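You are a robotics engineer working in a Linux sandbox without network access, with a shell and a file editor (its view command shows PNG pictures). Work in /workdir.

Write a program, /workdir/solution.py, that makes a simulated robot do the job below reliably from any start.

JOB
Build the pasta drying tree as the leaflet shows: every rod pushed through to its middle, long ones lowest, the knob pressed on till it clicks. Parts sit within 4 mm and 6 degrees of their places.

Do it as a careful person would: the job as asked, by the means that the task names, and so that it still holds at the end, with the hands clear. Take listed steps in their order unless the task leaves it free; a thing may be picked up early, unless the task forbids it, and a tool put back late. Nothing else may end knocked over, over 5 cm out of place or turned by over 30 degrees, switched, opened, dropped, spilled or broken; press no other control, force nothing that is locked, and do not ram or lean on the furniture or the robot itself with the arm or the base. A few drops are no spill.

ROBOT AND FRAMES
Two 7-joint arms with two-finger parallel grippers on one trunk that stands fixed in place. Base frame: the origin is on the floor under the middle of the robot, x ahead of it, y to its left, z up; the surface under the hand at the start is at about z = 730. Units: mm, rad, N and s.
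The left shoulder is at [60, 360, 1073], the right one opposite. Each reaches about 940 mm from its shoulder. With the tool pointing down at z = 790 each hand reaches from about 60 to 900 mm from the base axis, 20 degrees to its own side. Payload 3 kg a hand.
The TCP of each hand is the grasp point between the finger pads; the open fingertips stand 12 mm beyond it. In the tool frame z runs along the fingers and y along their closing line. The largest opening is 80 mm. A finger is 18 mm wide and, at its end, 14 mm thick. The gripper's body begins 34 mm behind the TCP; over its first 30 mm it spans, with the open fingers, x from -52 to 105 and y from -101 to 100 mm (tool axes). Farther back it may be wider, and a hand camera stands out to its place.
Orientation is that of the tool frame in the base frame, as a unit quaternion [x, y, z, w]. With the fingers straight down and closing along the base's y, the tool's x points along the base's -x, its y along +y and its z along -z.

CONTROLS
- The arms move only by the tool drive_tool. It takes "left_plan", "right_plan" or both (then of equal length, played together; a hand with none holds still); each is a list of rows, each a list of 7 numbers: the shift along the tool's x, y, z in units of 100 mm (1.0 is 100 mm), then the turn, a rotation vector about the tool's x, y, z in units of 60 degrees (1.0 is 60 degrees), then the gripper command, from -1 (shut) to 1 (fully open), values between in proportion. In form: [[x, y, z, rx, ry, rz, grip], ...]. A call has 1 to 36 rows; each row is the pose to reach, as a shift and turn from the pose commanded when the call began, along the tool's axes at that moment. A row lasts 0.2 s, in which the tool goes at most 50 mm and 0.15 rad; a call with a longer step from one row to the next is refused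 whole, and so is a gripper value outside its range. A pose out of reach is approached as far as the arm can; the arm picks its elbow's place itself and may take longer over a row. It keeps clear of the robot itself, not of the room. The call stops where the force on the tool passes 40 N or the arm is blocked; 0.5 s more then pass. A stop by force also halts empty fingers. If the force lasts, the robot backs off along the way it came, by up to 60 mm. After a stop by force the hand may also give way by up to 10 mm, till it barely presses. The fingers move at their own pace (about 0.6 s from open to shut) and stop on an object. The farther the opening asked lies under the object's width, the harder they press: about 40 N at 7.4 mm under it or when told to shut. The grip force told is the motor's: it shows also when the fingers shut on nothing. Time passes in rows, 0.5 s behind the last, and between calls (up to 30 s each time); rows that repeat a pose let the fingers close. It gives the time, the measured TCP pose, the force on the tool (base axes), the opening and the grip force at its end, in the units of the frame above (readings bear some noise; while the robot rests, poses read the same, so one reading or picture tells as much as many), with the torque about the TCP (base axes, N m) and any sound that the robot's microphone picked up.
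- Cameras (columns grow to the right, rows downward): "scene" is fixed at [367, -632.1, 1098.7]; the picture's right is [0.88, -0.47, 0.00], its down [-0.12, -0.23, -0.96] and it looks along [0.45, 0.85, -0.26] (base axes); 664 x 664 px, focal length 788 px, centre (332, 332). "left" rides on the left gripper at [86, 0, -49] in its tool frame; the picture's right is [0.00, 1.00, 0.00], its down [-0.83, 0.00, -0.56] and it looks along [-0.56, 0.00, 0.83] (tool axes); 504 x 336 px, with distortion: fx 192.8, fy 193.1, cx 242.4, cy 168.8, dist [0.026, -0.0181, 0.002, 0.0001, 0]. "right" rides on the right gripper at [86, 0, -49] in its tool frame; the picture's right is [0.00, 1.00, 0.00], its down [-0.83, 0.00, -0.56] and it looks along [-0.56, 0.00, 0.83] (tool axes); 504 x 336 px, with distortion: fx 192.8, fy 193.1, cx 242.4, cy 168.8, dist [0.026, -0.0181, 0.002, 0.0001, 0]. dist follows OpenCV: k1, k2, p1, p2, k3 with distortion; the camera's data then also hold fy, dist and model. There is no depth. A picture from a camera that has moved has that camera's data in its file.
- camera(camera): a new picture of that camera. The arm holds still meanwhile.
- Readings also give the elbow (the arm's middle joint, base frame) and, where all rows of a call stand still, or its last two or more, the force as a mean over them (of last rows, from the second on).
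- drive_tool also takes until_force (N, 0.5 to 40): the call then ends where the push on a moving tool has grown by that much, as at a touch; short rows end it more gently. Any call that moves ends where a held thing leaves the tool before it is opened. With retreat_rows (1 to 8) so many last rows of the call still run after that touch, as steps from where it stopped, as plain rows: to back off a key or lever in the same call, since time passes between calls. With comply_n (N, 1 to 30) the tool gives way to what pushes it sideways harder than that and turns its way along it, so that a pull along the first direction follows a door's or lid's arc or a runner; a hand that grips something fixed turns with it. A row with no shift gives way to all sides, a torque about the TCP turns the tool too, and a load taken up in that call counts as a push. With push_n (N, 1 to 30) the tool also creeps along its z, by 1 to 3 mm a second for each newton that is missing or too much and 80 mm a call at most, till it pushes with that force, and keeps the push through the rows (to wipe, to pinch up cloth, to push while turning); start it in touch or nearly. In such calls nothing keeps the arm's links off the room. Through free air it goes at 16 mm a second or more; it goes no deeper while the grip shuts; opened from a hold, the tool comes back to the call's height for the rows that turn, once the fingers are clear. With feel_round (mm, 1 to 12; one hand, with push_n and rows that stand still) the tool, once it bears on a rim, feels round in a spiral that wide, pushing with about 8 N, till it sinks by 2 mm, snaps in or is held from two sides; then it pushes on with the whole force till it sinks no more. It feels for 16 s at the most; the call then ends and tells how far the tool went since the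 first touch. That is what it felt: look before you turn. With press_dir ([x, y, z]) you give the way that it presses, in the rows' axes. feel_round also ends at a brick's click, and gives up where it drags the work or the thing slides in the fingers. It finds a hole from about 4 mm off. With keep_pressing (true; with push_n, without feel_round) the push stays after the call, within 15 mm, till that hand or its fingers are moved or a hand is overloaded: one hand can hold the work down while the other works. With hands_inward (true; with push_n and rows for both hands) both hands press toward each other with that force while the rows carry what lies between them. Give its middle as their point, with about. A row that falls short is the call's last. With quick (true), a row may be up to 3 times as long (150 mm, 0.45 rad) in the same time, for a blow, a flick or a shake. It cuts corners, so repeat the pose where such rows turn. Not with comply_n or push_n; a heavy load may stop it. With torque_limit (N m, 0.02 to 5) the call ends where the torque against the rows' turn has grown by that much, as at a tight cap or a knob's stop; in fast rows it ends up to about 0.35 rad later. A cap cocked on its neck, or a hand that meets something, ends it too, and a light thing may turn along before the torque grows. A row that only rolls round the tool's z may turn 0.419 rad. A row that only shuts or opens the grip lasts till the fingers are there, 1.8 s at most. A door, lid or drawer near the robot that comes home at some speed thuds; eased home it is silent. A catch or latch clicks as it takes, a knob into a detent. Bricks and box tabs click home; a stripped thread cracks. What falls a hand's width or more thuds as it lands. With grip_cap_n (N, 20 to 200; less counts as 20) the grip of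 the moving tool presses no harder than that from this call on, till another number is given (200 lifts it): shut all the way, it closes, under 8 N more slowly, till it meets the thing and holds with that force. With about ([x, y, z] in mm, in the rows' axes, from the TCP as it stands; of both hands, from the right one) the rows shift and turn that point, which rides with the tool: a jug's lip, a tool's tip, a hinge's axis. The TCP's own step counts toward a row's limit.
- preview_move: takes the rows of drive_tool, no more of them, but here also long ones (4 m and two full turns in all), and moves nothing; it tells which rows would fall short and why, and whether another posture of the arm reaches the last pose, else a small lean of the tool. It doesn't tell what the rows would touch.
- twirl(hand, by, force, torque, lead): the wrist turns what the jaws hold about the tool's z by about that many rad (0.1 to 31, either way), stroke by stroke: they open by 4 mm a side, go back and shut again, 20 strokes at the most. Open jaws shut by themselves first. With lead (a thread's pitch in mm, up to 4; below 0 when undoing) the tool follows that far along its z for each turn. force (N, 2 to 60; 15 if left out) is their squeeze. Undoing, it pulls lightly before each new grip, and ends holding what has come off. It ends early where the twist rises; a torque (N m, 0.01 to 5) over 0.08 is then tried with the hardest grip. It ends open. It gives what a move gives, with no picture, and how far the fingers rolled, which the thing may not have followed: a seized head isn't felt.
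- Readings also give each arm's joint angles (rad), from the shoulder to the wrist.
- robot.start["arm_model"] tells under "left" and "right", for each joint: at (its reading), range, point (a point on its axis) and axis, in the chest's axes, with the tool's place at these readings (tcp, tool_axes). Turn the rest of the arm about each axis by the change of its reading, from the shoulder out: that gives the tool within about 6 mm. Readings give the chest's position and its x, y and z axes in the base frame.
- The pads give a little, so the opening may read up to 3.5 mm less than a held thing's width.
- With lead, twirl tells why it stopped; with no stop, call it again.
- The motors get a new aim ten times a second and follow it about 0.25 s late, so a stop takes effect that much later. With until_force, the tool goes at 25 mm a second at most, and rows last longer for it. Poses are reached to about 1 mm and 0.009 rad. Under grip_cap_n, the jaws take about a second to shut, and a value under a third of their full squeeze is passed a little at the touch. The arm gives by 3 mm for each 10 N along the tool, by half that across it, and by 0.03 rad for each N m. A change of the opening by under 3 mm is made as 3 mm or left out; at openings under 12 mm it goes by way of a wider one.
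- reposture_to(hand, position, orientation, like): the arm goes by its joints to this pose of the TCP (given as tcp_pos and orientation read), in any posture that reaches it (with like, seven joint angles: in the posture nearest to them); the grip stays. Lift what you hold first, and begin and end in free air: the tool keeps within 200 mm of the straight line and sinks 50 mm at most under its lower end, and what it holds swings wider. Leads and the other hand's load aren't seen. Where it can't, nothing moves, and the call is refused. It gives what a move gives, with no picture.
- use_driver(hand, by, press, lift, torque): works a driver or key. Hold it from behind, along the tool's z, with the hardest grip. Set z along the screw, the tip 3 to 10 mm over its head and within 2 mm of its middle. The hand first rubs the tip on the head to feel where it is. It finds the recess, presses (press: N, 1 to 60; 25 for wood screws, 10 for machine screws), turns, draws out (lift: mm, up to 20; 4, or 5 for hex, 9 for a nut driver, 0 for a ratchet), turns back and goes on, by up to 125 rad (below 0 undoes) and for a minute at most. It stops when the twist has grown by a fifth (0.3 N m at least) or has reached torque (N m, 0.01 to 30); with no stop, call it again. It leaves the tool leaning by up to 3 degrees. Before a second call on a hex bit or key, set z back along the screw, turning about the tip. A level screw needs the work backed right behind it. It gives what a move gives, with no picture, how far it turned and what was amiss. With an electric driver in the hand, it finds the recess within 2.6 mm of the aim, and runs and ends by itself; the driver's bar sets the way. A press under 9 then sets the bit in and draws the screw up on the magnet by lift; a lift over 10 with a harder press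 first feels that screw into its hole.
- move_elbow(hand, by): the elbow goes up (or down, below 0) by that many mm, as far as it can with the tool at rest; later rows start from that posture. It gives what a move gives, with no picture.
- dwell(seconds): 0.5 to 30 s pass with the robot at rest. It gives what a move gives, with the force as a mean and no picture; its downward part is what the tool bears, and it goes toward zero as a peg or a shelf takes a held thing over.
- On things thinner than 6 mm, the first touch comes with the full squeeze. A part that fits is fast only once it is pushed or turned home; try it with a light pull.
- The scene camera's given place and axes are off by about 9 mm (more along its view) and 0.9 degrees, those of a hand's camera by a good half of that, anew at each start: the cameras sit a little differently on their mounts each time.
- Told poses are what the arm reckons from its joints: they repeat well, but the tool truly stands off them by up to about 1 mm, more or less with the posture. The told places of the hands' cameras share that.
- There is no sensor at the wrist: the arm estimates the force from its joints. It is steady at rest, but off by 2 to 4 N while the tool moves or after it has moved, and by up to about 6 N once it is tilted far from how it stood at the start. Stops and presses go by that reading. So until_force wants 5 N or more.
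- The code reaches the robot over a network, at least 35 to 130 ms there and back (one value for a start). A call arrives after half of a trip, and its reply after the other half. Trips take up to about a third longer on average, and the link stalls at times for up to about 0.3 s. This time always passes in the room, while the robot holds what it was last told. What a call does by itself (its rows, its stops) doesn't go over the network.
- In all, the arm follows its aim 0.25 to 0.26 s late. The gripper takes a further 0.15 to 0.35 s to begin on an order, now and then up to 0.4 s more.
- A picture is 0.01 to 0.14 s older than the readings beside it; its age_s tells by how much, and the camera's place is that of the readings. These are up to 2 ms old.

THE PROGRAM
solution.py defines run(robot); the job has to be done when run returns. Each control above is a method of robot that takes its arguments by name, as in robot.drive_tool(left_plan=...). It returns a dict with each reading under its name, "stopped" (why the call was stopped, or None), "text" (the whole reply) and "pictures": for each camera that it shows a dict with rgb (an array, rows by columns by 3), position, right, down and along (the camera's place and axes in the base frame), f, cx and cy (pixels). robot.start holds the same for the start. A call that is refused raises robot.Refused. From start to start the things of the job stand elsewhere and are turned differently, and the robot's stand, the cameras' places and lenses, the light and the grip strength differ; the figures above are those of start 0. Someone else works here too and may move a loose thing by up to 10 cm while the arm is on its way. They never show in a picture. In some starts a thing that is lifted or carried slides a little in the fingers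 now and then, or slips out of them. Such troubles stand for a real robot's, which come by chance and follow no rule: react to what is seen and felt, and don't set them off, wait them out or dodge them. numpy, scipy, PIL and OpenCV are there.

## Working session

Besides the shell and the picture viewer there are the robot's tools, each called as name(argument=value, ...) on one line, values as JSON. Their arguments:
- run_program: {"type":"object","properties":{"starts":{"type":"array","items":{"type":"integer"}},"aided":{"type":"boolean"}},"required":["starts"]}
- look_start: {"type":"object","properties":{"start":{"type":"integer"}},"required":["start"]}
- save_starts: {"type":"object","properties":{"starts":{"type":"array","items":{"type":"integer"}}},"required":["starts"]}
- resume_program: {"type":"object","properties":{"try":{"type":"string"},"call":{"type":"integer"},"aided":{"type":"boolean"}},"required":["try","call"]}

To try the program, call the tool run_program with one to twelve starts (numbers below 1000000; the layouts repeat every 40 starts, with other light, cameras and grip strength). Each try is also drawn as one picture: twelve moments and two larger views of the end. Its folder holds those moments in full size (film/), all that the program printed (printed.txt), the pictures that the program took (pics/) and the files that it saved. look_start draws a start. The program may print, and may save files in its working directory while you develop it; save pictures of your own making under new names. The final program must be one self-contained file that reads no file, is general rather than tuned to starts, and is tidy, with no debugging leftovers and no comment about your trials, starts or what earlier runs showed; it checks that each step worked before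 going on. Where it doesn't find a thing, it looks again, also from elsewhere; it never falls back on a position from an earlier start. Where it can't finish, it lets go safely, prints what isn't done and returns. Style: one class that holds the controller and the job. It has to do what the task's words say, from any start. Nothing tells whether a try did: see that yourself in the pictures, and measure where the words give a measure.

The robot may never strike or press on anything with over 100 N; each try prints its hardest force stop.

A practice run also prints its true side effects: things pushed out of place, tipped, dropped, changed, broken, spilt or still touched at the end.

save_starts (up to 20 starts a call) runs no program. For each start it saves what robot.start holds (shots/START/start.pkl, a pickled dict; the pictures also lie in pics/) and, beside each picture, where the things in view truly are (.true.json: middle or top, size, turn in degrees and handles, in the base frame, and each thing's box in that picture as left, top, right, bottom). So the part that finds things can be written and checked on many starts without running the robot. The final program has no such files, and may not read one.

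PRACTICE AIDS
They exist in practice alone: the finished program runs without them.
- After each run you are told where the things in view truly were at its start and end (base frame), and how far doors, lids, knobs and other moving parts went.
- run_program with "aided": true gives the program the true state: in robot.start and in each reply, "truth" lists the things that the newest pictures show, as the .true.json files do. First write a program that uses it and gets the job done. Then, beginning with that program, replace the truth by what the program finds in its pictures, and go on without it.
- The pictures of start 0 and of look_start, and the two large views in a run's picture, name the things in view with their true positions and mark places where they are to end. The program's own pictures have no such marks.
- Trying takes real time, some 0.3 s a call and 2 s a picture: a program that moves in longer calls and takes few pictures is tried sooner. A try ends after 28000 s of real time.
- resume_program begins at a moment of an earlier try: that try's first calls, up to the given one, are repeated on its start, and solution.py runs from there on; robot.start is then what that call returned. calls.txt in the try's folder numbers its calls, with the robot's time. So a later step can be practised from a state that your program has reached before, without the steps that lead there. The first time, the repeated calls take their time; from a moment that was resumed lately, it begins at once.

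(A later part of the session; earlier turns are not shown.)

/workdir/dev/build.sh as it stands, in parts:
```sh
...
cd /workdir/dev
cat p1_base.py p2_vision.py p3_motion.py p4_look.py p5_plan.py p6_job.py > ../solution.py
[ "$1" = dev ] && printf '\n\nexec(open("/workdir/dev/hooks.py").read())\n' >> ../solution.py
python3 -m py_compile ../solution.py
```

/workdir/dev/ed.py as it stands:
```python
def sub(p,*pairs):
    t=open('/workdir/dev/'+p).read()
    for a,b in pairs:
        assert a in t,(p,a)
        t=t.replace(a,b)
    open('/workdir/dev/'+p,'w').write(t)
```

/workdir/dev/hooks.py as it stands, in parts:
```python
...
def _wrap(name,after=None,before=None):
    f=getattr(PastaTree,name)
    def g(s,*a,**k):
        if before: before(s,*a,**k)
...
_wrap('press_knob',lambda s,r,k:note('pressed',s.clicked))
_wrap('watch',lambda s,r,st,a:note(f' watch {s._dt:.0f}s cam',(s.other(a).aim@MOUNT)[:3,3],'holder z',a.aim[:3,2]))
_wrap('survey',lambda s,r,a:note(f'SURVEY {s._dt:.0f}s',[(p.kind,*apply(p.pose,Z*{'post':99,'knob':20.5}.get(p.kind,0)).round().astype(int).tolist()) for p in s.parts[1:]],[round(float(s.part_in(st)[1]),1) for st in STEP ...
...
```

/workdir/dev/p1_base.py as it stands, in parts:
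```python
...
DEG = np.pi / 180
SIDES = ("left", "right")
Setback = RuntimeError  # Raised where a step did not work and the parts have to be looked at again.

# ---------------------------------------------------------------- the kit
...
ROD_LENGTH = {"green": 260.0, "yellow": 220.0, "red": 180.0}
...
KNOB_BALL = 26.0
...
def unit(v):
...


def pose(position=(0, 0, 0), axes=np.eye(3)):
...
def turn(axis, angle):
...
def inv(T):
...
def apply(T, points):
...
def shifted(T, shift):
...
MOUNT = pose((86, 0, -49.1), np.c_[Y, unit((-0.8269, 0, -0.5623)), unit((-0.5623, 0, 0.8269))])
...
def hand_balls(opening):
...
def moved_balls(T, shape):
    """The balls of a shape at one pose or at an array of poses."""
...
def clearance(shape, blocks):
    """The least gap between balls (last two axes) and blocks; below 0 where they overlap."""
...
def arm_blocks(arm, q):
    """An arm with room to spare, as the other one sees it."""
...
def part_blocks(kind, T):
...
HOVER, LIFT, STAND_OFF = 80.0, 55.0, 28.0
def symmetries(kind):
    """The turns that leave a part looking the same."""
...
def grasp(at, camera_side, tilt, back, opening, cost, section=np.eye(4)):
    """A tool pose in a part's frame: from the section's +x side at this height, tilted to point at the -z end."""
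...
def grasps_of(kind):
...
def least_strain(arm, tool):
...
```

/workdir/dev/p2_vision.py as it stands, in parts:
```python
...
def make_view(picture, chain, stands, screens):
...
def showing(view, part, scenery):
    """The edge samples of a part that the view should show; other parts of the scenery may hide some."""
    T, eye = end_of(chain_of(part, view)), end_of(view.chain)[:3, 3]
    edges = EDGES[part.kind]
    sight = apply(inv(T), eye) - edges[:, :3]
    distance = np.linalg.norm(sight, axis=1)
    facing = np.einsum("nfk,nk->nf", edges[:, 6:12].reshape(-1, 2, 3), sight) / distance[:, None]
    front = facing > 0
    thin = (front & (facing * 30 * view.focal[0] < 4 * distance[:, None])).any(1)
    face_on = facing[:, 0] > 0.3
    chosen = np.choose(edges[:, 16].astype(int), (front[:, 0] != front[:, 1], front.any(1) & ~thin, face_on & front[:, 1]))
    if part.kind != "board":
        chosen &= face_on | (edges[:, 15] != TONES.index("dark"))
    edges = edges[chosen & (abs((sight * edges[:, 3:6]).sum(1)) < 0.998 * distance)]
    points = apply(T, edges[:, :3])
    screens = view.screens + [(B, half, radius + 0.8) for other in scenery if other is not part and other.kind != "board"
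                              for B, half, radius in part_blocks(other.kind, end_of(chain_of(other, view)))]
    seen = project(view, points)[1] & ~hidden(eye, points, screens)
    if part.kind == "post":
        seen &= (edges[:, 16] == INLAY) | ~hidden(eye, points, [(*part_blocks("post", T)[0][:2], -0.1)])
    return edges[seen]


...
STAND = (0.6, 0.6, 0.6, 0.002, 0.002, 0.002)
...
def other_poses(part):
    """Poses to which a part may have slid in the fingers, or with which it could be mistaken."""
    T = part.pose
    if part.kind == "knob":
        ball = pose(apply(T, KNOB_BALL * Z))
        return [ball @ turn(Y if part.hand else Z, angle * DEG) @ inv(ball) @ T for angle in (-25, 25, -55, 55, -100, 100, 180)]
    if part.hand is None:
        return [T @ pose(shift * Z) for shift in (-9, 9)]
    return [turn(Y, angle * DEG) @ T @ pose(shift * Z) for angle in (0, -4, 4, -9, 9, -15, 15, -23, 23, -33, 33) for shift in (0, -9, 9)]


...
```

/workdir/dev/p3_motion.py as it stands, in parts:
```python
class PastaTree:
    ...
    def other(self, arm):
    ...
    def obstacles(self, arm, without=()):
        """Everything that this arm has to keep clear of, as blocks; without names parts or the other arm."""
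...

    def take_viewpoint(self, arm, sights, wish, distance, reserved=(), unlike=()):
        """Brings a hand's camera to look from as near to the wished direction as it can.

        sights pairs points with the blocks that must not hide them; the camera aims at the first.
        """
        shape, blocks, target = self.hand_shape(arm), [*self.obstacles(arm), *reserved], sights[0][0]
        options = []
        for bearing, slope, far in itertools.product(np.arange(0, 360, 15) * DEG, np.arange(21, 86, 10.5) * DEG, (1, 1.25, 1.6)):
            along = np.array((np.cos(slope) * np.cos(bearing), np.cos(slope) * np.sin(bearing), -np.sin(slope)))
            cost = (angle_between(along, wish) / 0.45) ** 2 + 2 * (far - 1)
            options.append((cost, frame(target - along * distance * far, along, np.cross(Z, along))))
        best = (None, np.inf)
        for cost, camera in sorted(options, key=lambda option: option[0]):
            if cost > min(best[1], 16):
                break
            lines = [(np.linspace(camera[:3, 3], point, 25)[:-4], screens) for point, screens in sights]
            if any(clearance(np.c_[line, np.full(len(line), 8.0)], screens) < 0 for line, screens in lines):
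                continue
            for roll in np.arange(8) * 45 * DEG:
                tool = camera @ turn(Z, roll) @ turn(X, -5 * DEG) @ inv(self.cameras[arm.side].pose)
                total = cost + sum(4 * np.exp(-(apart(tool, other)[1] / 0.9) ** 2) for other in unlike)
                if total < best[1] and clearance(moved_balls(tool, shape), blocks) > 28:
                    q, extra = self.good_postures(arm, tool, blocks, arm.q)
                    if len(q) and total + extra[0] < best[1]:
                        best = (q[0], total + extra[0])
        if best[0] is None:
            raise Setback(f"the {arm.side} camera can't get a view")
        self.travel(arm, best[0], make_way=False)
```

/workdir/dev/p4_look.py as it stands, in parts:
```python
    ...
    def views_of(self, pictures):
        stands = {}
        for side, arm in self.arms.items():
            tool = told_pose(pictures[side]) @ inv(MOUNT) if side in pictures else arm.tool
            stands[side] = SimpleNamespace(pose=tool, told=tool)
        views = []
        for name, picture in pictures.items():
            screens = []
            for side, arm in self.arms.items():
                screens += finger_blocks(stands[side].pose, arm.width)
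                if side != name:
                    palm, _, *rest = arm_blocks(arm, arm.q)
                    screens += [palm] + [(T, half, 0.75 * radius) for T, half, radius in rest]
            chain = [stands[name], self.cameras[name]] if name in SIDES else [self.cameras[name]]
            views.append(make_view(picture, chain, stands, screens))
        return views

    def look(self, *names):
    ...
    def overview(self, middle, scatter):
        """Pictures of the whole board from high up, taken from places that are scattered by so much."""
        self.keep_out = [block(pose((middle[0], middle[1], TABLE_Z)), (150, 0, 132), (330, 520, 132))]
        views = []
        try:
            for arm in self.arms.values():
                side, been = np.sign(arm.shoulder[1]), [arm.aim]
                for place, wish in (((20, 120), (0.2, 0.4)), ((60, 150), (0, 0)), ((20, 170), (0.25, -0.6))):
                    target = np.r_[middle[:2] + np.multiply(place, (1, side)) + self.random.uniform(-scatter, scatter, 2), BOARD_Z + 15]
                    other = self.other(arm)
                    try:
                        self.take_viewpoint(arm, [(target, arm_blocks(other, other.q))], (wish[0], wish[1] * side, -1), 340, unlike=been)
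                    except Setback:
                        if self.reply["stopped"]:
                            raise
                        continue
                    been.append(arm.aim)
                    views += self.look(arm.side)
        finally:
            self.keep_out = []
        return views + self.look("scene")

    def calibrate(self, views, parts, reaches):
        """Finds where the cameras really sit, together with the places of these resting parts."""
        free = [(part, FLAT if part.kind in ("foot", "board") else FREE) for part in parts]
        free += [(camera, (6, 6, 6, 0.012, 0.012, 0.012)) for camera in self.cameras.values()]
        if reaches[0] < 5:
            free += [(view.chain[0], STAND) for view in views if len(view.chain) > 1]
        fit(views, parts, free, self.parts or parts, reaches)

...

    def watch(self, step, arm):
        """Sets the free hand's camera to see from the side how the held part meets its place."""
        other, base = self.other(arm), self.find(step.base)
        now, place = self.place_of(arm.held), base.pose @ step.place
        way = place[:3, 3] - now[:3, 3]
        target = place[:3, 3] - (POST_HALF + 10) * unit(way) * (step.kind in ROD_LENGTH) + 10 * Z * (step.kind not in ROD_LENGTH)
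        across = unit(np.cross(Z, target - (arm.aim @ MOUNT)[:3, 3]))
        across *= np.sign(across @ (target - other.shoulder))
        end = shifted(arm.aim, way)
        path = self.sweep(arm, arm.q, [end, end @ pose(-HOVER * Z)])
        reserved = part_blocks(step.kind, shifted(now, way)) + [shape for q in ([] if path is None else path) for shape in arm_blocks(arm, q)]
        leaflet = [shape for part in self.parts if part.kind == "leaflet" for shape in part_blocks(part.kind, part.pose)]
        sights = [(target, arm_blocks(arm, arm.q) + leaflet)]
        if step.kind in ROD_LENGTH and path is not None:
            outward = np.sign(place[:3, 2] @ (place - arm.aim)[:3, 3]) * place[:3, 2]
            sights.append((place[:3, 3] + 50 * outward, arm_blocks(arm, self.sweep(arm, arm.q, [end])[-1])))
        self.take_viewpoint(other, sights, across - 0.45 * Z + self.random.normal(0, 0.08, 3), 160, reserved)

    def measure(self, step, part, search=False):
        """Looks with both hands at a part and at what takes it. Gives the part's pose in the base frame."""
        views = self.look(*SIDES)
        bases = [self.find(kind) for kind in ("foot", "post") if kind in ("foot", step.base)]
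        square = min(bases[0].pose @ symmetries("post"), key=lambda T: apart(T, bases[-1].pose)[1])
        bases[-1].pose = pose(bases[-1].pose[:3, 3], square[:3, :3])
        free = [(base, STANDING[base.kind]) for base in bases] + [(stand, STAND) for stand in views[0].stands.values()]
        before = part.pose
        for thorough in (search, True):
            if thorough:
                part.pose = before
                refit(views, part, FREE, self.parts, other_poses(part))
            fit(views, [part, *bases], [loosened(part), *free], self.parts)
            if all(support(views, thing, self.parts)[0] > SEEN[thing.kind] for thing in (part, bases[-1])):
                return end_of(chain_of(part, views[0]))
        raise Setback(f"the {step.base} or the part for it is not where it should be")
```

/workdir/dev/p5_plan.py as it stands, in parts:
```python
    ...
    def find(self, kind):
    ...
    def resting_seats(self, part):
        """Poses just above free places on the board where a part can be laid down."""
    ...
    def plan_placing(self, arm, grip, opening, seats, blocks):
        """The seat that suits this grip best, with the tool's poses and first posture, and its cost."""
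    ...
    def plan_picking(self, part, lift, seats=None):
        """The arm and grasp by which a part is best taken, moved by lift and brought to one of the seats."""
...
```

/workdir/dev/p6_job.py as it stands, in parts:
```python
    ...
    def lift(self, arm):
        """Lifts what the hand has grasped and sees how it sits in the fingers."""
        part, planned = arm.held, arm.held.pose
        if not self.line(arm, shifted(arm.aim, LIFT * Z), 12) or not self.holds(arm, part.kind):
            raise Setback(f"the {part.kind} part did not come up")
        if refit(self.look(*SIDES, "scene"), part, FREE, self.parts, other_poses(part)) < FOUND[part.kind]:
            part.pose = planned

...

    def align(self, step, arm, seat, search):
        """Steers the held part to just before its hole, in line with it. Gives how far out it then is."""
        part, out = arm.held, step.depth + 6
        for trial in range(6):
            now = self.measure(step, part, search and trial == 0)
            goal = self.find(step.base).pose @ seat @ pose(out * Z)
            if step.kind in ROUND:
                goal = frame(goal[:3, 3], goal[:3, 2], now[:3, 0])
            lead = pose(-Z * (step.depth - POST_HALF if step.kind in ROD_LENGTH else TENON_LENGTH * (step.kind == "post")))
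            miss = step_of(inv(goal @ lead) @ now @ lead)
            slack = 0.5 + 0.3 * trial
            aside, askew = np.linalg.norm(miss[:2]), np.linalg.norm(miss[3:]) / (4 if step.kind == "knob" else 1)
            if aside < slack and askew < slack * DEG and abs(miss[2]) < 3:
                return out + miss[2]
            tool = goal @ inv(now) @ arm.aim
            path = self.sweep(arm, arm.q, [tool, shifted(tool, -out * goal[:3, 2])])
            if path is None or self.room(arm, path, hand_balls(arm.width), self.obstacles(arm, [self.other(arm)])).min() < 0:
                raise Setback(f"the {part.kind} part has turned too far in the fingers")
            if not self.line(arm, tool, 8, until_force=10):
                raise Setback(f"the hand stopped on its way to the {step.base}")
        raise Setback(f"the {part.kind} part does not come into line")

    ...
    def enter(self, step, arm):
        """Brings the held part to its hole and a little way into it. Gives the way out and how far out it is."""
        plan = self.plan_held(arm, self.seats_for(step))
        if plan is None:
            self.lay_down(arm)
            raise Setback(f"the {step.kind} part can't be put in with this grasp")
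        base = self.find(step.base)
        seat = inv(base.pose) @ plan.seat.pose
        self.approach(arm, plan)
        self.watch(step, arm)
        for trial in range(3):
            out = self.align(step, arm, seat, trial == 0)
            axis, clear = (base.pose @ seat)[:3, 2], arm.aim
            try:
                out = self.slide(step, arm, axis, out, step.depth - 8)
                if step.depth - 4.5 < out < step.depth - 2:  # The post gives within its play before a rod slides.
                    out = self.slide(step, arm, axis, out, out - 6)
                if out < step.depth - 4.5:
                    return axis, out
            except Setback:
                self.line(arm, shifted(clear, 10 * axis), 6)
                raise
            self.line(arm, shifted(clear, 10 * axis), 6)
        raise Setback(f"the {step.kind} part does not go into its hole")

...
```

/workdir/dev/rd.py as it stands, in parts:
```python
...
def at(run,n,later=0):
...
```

View /workdir/dev/v/m.png

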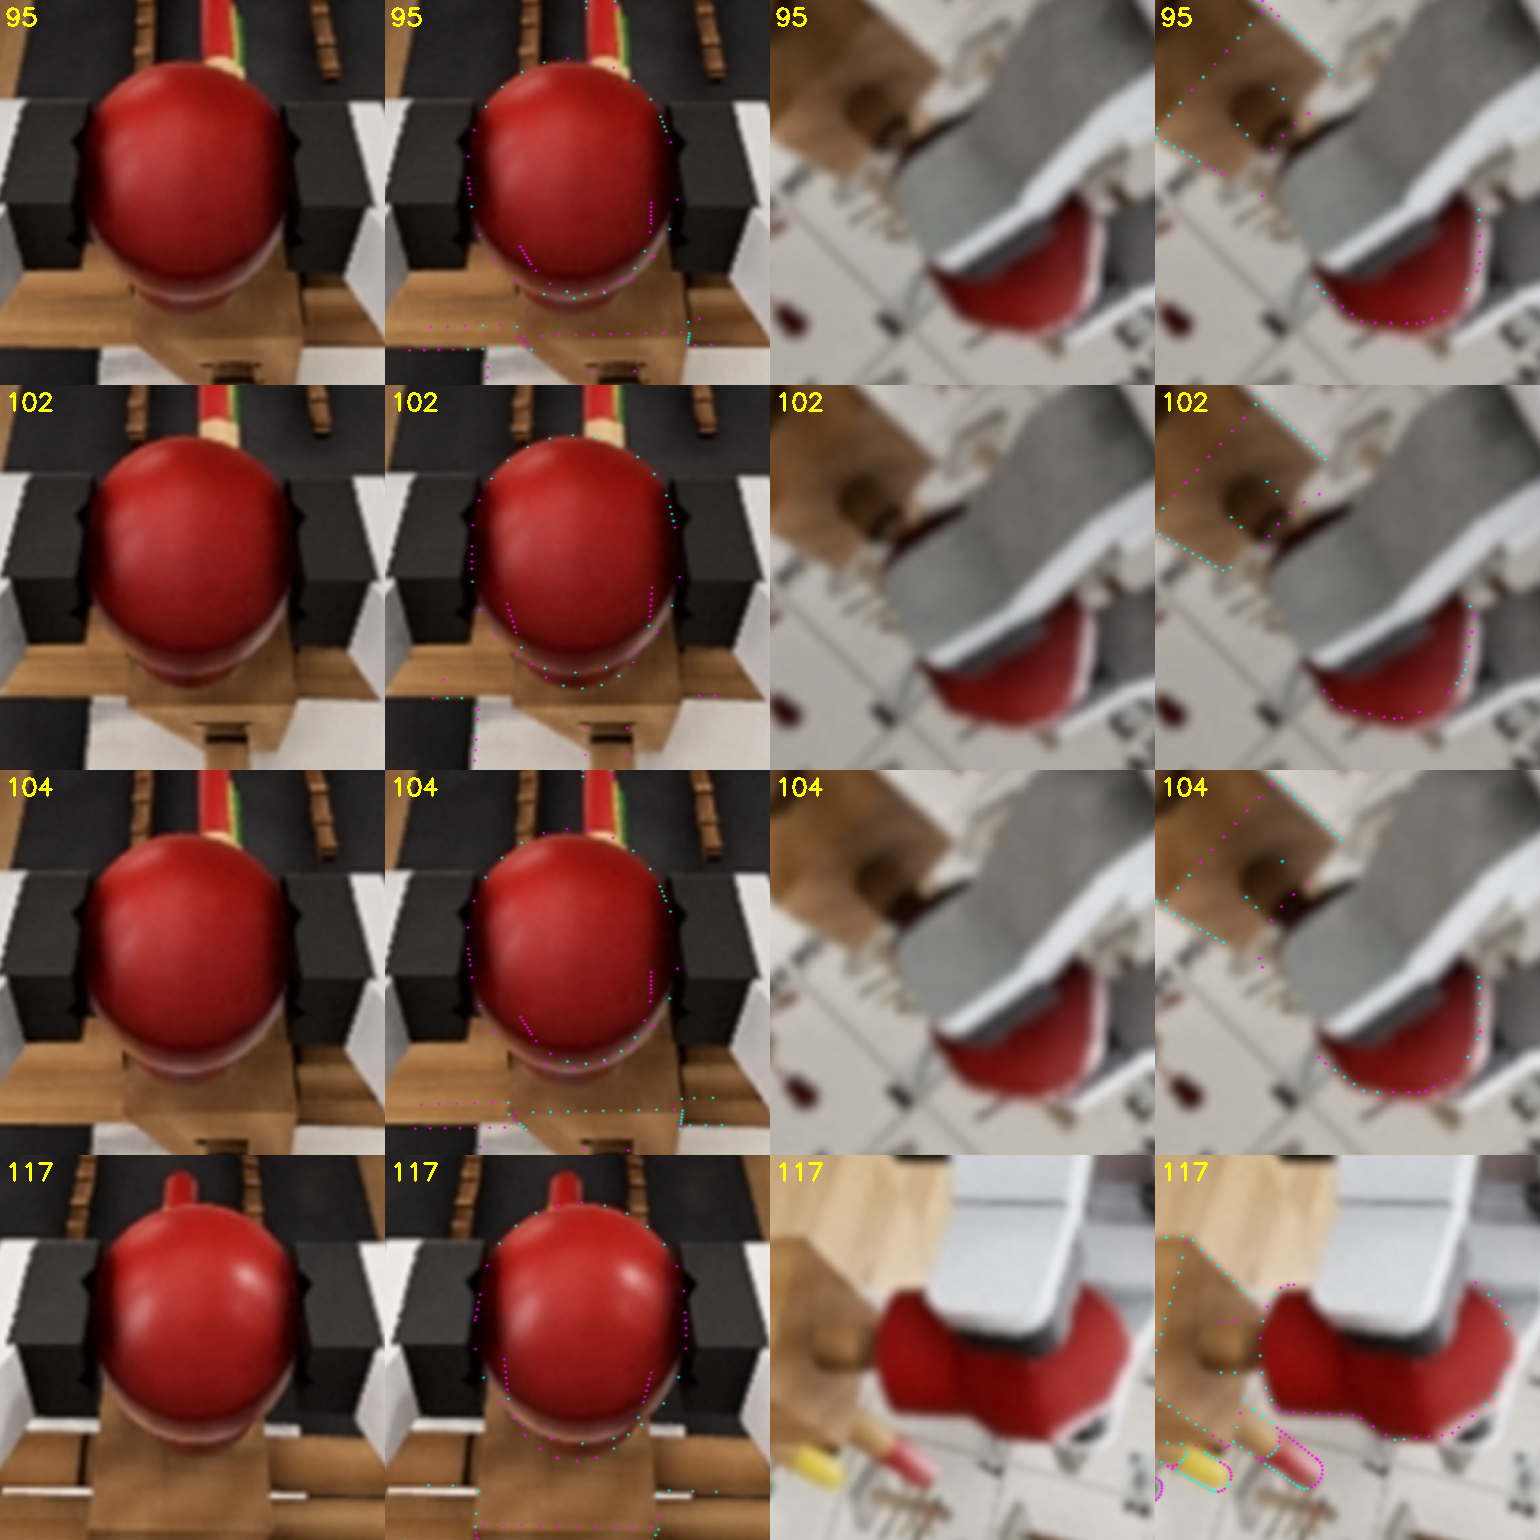

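```bash
cd /workdir/dev && python3 - <<'E'
from ed import sub
sub('p2_vision.py',
('''    return edges[seen]
''','''    if part.kind == "knob":
        ball, way = KNOB_BALL * Z - edges[:, :3], unit(apply(inv(T), eye) - edges[:, :3])
        seen &= ((ball * way).sum(1) < 0) | (np.linalg.norm(np.cross(ball, way), axis=1) > 13)
    return edges[seen]
'''))
sub('p3_motion.py',
('def take_viewpoint(self, arm, sights, wish, distance, reserved=(), unlike=()):','def take_viewpoint(self, arm, sights, wish, slopes, distance, reserved=(), unlike=()):'),
('np.arange(21, 86, 10.5) * DEG','np.multiply(slopes, DEG)'),
('''        options = []
        for bearing, slope, far in itertools.product(np.arange(0, 360, 15) * DEG, np.multiply(slopes, DEG), (1, 1.25, 1.6)):
''','''        options = []
        for bearing, slope, far in itertools.product(np.arange(0, 360, 15) * DEG, np.multiply(slopes, DEG), (1, 1.25, 1.6)):
'''))
sub('p4_look.py',
('(wish[0], wish[1] * side, -1), 340,','(wish[0], wish[1] * side, -1), range(35, 86, 10), 340,'),
('''            chain = [stands[name], self.cameras[name]] if name in SIDES else [self.cameras[name]]
            views.append(make_view(picture, chain, stands, screens))
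''','''            views.append(make_view(picture, [stands[name], self.cameras[name]], stands, screens))
'''),
('''        stands = {}
''','''        stands = {"scene": SimpleNamespace(pose=np.eye(4), told=np.eye(4))}
'''),
('''            free += [(view.chain[0], STAND) for view in views if len(view.chain) > 1]''',
 '''            free += [(view.chain[0], STAND) for view in views if view.chain[0] is not view.stands["scene"]]'''),
('''        views = self.look(*SIDES)
''','''        views = self.look(*CAMERAS)
'''),
('''[(stand, STAND) for stand in views[0].stands.values()]''','''[(stand, STAND) for stand in views[0].stands.values()]'''),
('''        """Looks with both hands at a part''','''        """Looks with all cameras at a part'''),
('''    def watch(self, step, arm):
        """Sets the free hand's camera to see from the side how the held part meets its place."""''',
'''    def watch(self, step, arm, anew=False):
        """Sets the free hand's camera to see from the side how the held part meets its place; anew, from elsewhere."""'''),
('''        across = unit(np.cross(Z, target - (arm.aim @ MOUNT)[:3, 3]))
''','''        across = unit(np.cross(Z, way) if step.kind in ROD_LENGTH else arm.aim[:3, 1] * (1, 1, 0))
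'''),
('''        sights = [(target, arm_blocks(arm, arm.q) + leaflet)]
''','''        palm, _, *links = arm_blocks(arm, arm.q)
        sights = [(target, [palm, *links, *leaflet])]
'''),
('''        self.take_viewpoint(other, sights, across - 0.45 * Z + self.random.normal(0, 0.08, 3), 160, reserved)
''','''        slopes = (0, 8, 16) if step.kind == "knob" else range(22, 73, 10)
        wish = apply(turn(Z, self.random.uniform(-0.7, 0.7) * anew), across) - np.tan(slopes[0] * DEG) * Z
        self.take_viewpoint(other, sights, wish, slopes, 160, reserved, [other.aim] * anew)
'''))
sub('p1_base.py',('SIDES = ("left", "right")\n','SIDES = ("left", "right")\nCAMERAS = (*SIDES, "scene")\n'))
sub('p6_job.py',('self.look(*SIDES, "scene")','self.look(*CAMERAS)'),
('''        self.watch(step, arm)
        for trial in range(3):
            out = self.align(step, arm, seat, trial == 0)
''','''        for trial in range(3):
            self.watch(step, arm, trial > 0)
            out = self.align(step, arm, seat)
'''),
('def align(self, step, arm, seat, search):','def align(self, step, arm, seat):'),
('self.measure(step, part, search and trial == 0)','self.measure(step, part, trial == 0)'))
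sub('hooks.py',("_wrap('watch',lambda s,r,st,a:","_wrap('watch',lambda s,r,st,a,*x:"))
E
cat > t20.py <<'E'
from rd import *
for n in (8,15,22):
    s,V=at('024_start40',n); k=s.find('post'); print(k.pose[:3].T, s.find('leaflet').pose[:3,3], s.parts[0].pose[:3,3])
    p,c=s.plan_picking(k,LIFT*Z); print(p and (p.arm.side,p.tools[1]),c)
    if p:
        rs=s.resting_seats(k); print(len(rs),s.plan_placing(p.arm,p.grasp.pose,p.grasp.opening,rs,s.obstacles(p.arm,(k,s.other(p.arm))))[1])
blocks=s.obstacles(s.arms['left'],(k,s.arms['right'])); own=part_blocks('post',k.pose); arm=s.arms['left']; rows=[]
for T in k.pose@symmetries('post'):
    for g in grasps_of('post'):
        tool=T@g.pose
        if abs(tool[2,1])<.72 and tool[2,2]<.1 and least_strain(arm,tool)<np.inf:
            sh=moved_balls(np.linspace(tool,[tool@pose(-HOVER*Z),shifted(tool,LIFT*Z)],4),hand_balls(g.opening)); gs=[clearance(sh,[b]).min() for b in blocks]
            rows.append((min(gs),np.argmin(gs),clearance(sh[:,0],own).min(),g.pose[2,3],np.degrees(np.arcsin(-g.pose[2,2])),g.pose[2,0],np.degrees(np.arcsin(tool[2,1])),g.opening,least_strain(arm,tool),least_strain(arm,shifted(tool,LIFT*Z)),least_strain(arm,tool@pose(-HOVER*Z))))
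rows=np.array(rows); print(len(rows)); print('gap which own at tilt cam lean open strain');print(rows[np.argsort(-rows[:,0])][:12])
E
python3 t20.py
```

```text
[[ -1.    -0.04  -0.02]
 [  0.02  -0.    -1.  ]
 [  0.04  -1.     0.  ]
 [930.66 375.62 746.62]] [994.57  85.53 730.01] [758.64 186.61 741.88]
None inf
[[ -1.    -0.03  -0.02]
 [  0.02  -0.    -1.  ]
 [  0.03  -1.     0.  ]
 [930.39 374.89 746.89]] [994.18  85.53 730.  ] [758.58 186.09 741.98]
None inf
[[ -1.    -0.04  -0.02]
 [  0.02  -0.    -1.  ]
 [  0.04  -1.     0.  ]
 [930.46 375.4  746.78]] [994.36  85.79 730.  ] [758.57 186.48 741.99]
None inf
46
gap which own at tilt cam lean open strain
[[  0.17   1.     2.67  18.    -0.     1.   -27.    41.8    3.15   1.12   0.03]
 [  0.17   1.     2.67  18.    -0.    -1.    27.    41.8    3.15   1.12   0.03]
 [  0.13   1.     2.62  18.    -0.    -1.    24.    40.79   6.48   1.8    0.05]
 [  0.13   1.     2.62  18.    -0.     1.   -24.    40.79   6.48   1.8    0.06]
 [ -0.29   1.     1.77  22.49  15.    -0.97  27.    41.8    7.37   1.82   0.09]
 [ -0.29   1.     1.77  22.49  15.     0.97 -27.    41.8    8.28   2.48   0.38]
 [ -0.29   1.     2.67  40.    -0.    -1.    27.    41.8    3.48   1.22   0.03]
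 [ -0.29   1.     2.67  40.    -0.     1.   -27.    41.8    3.54   1.24   0.04]
 [ -0.49   1.     2.67  40.    -0.     1.   -27.    43.02   3.98   1.34   0.05]
 [ -0.49   1.     2.67  40.    -0.    -1.    27.    43.02   3.91   1.32   0.04]
 [ -0.5    1.     1.77  13.51 -15.    -0.97  27.    41.8    4.17   1.4    0.07]
 [ -0.5    1.     1.77  13.51 -15.     0.97 -27.    41.8    4.17   1.4    0.07]]
```

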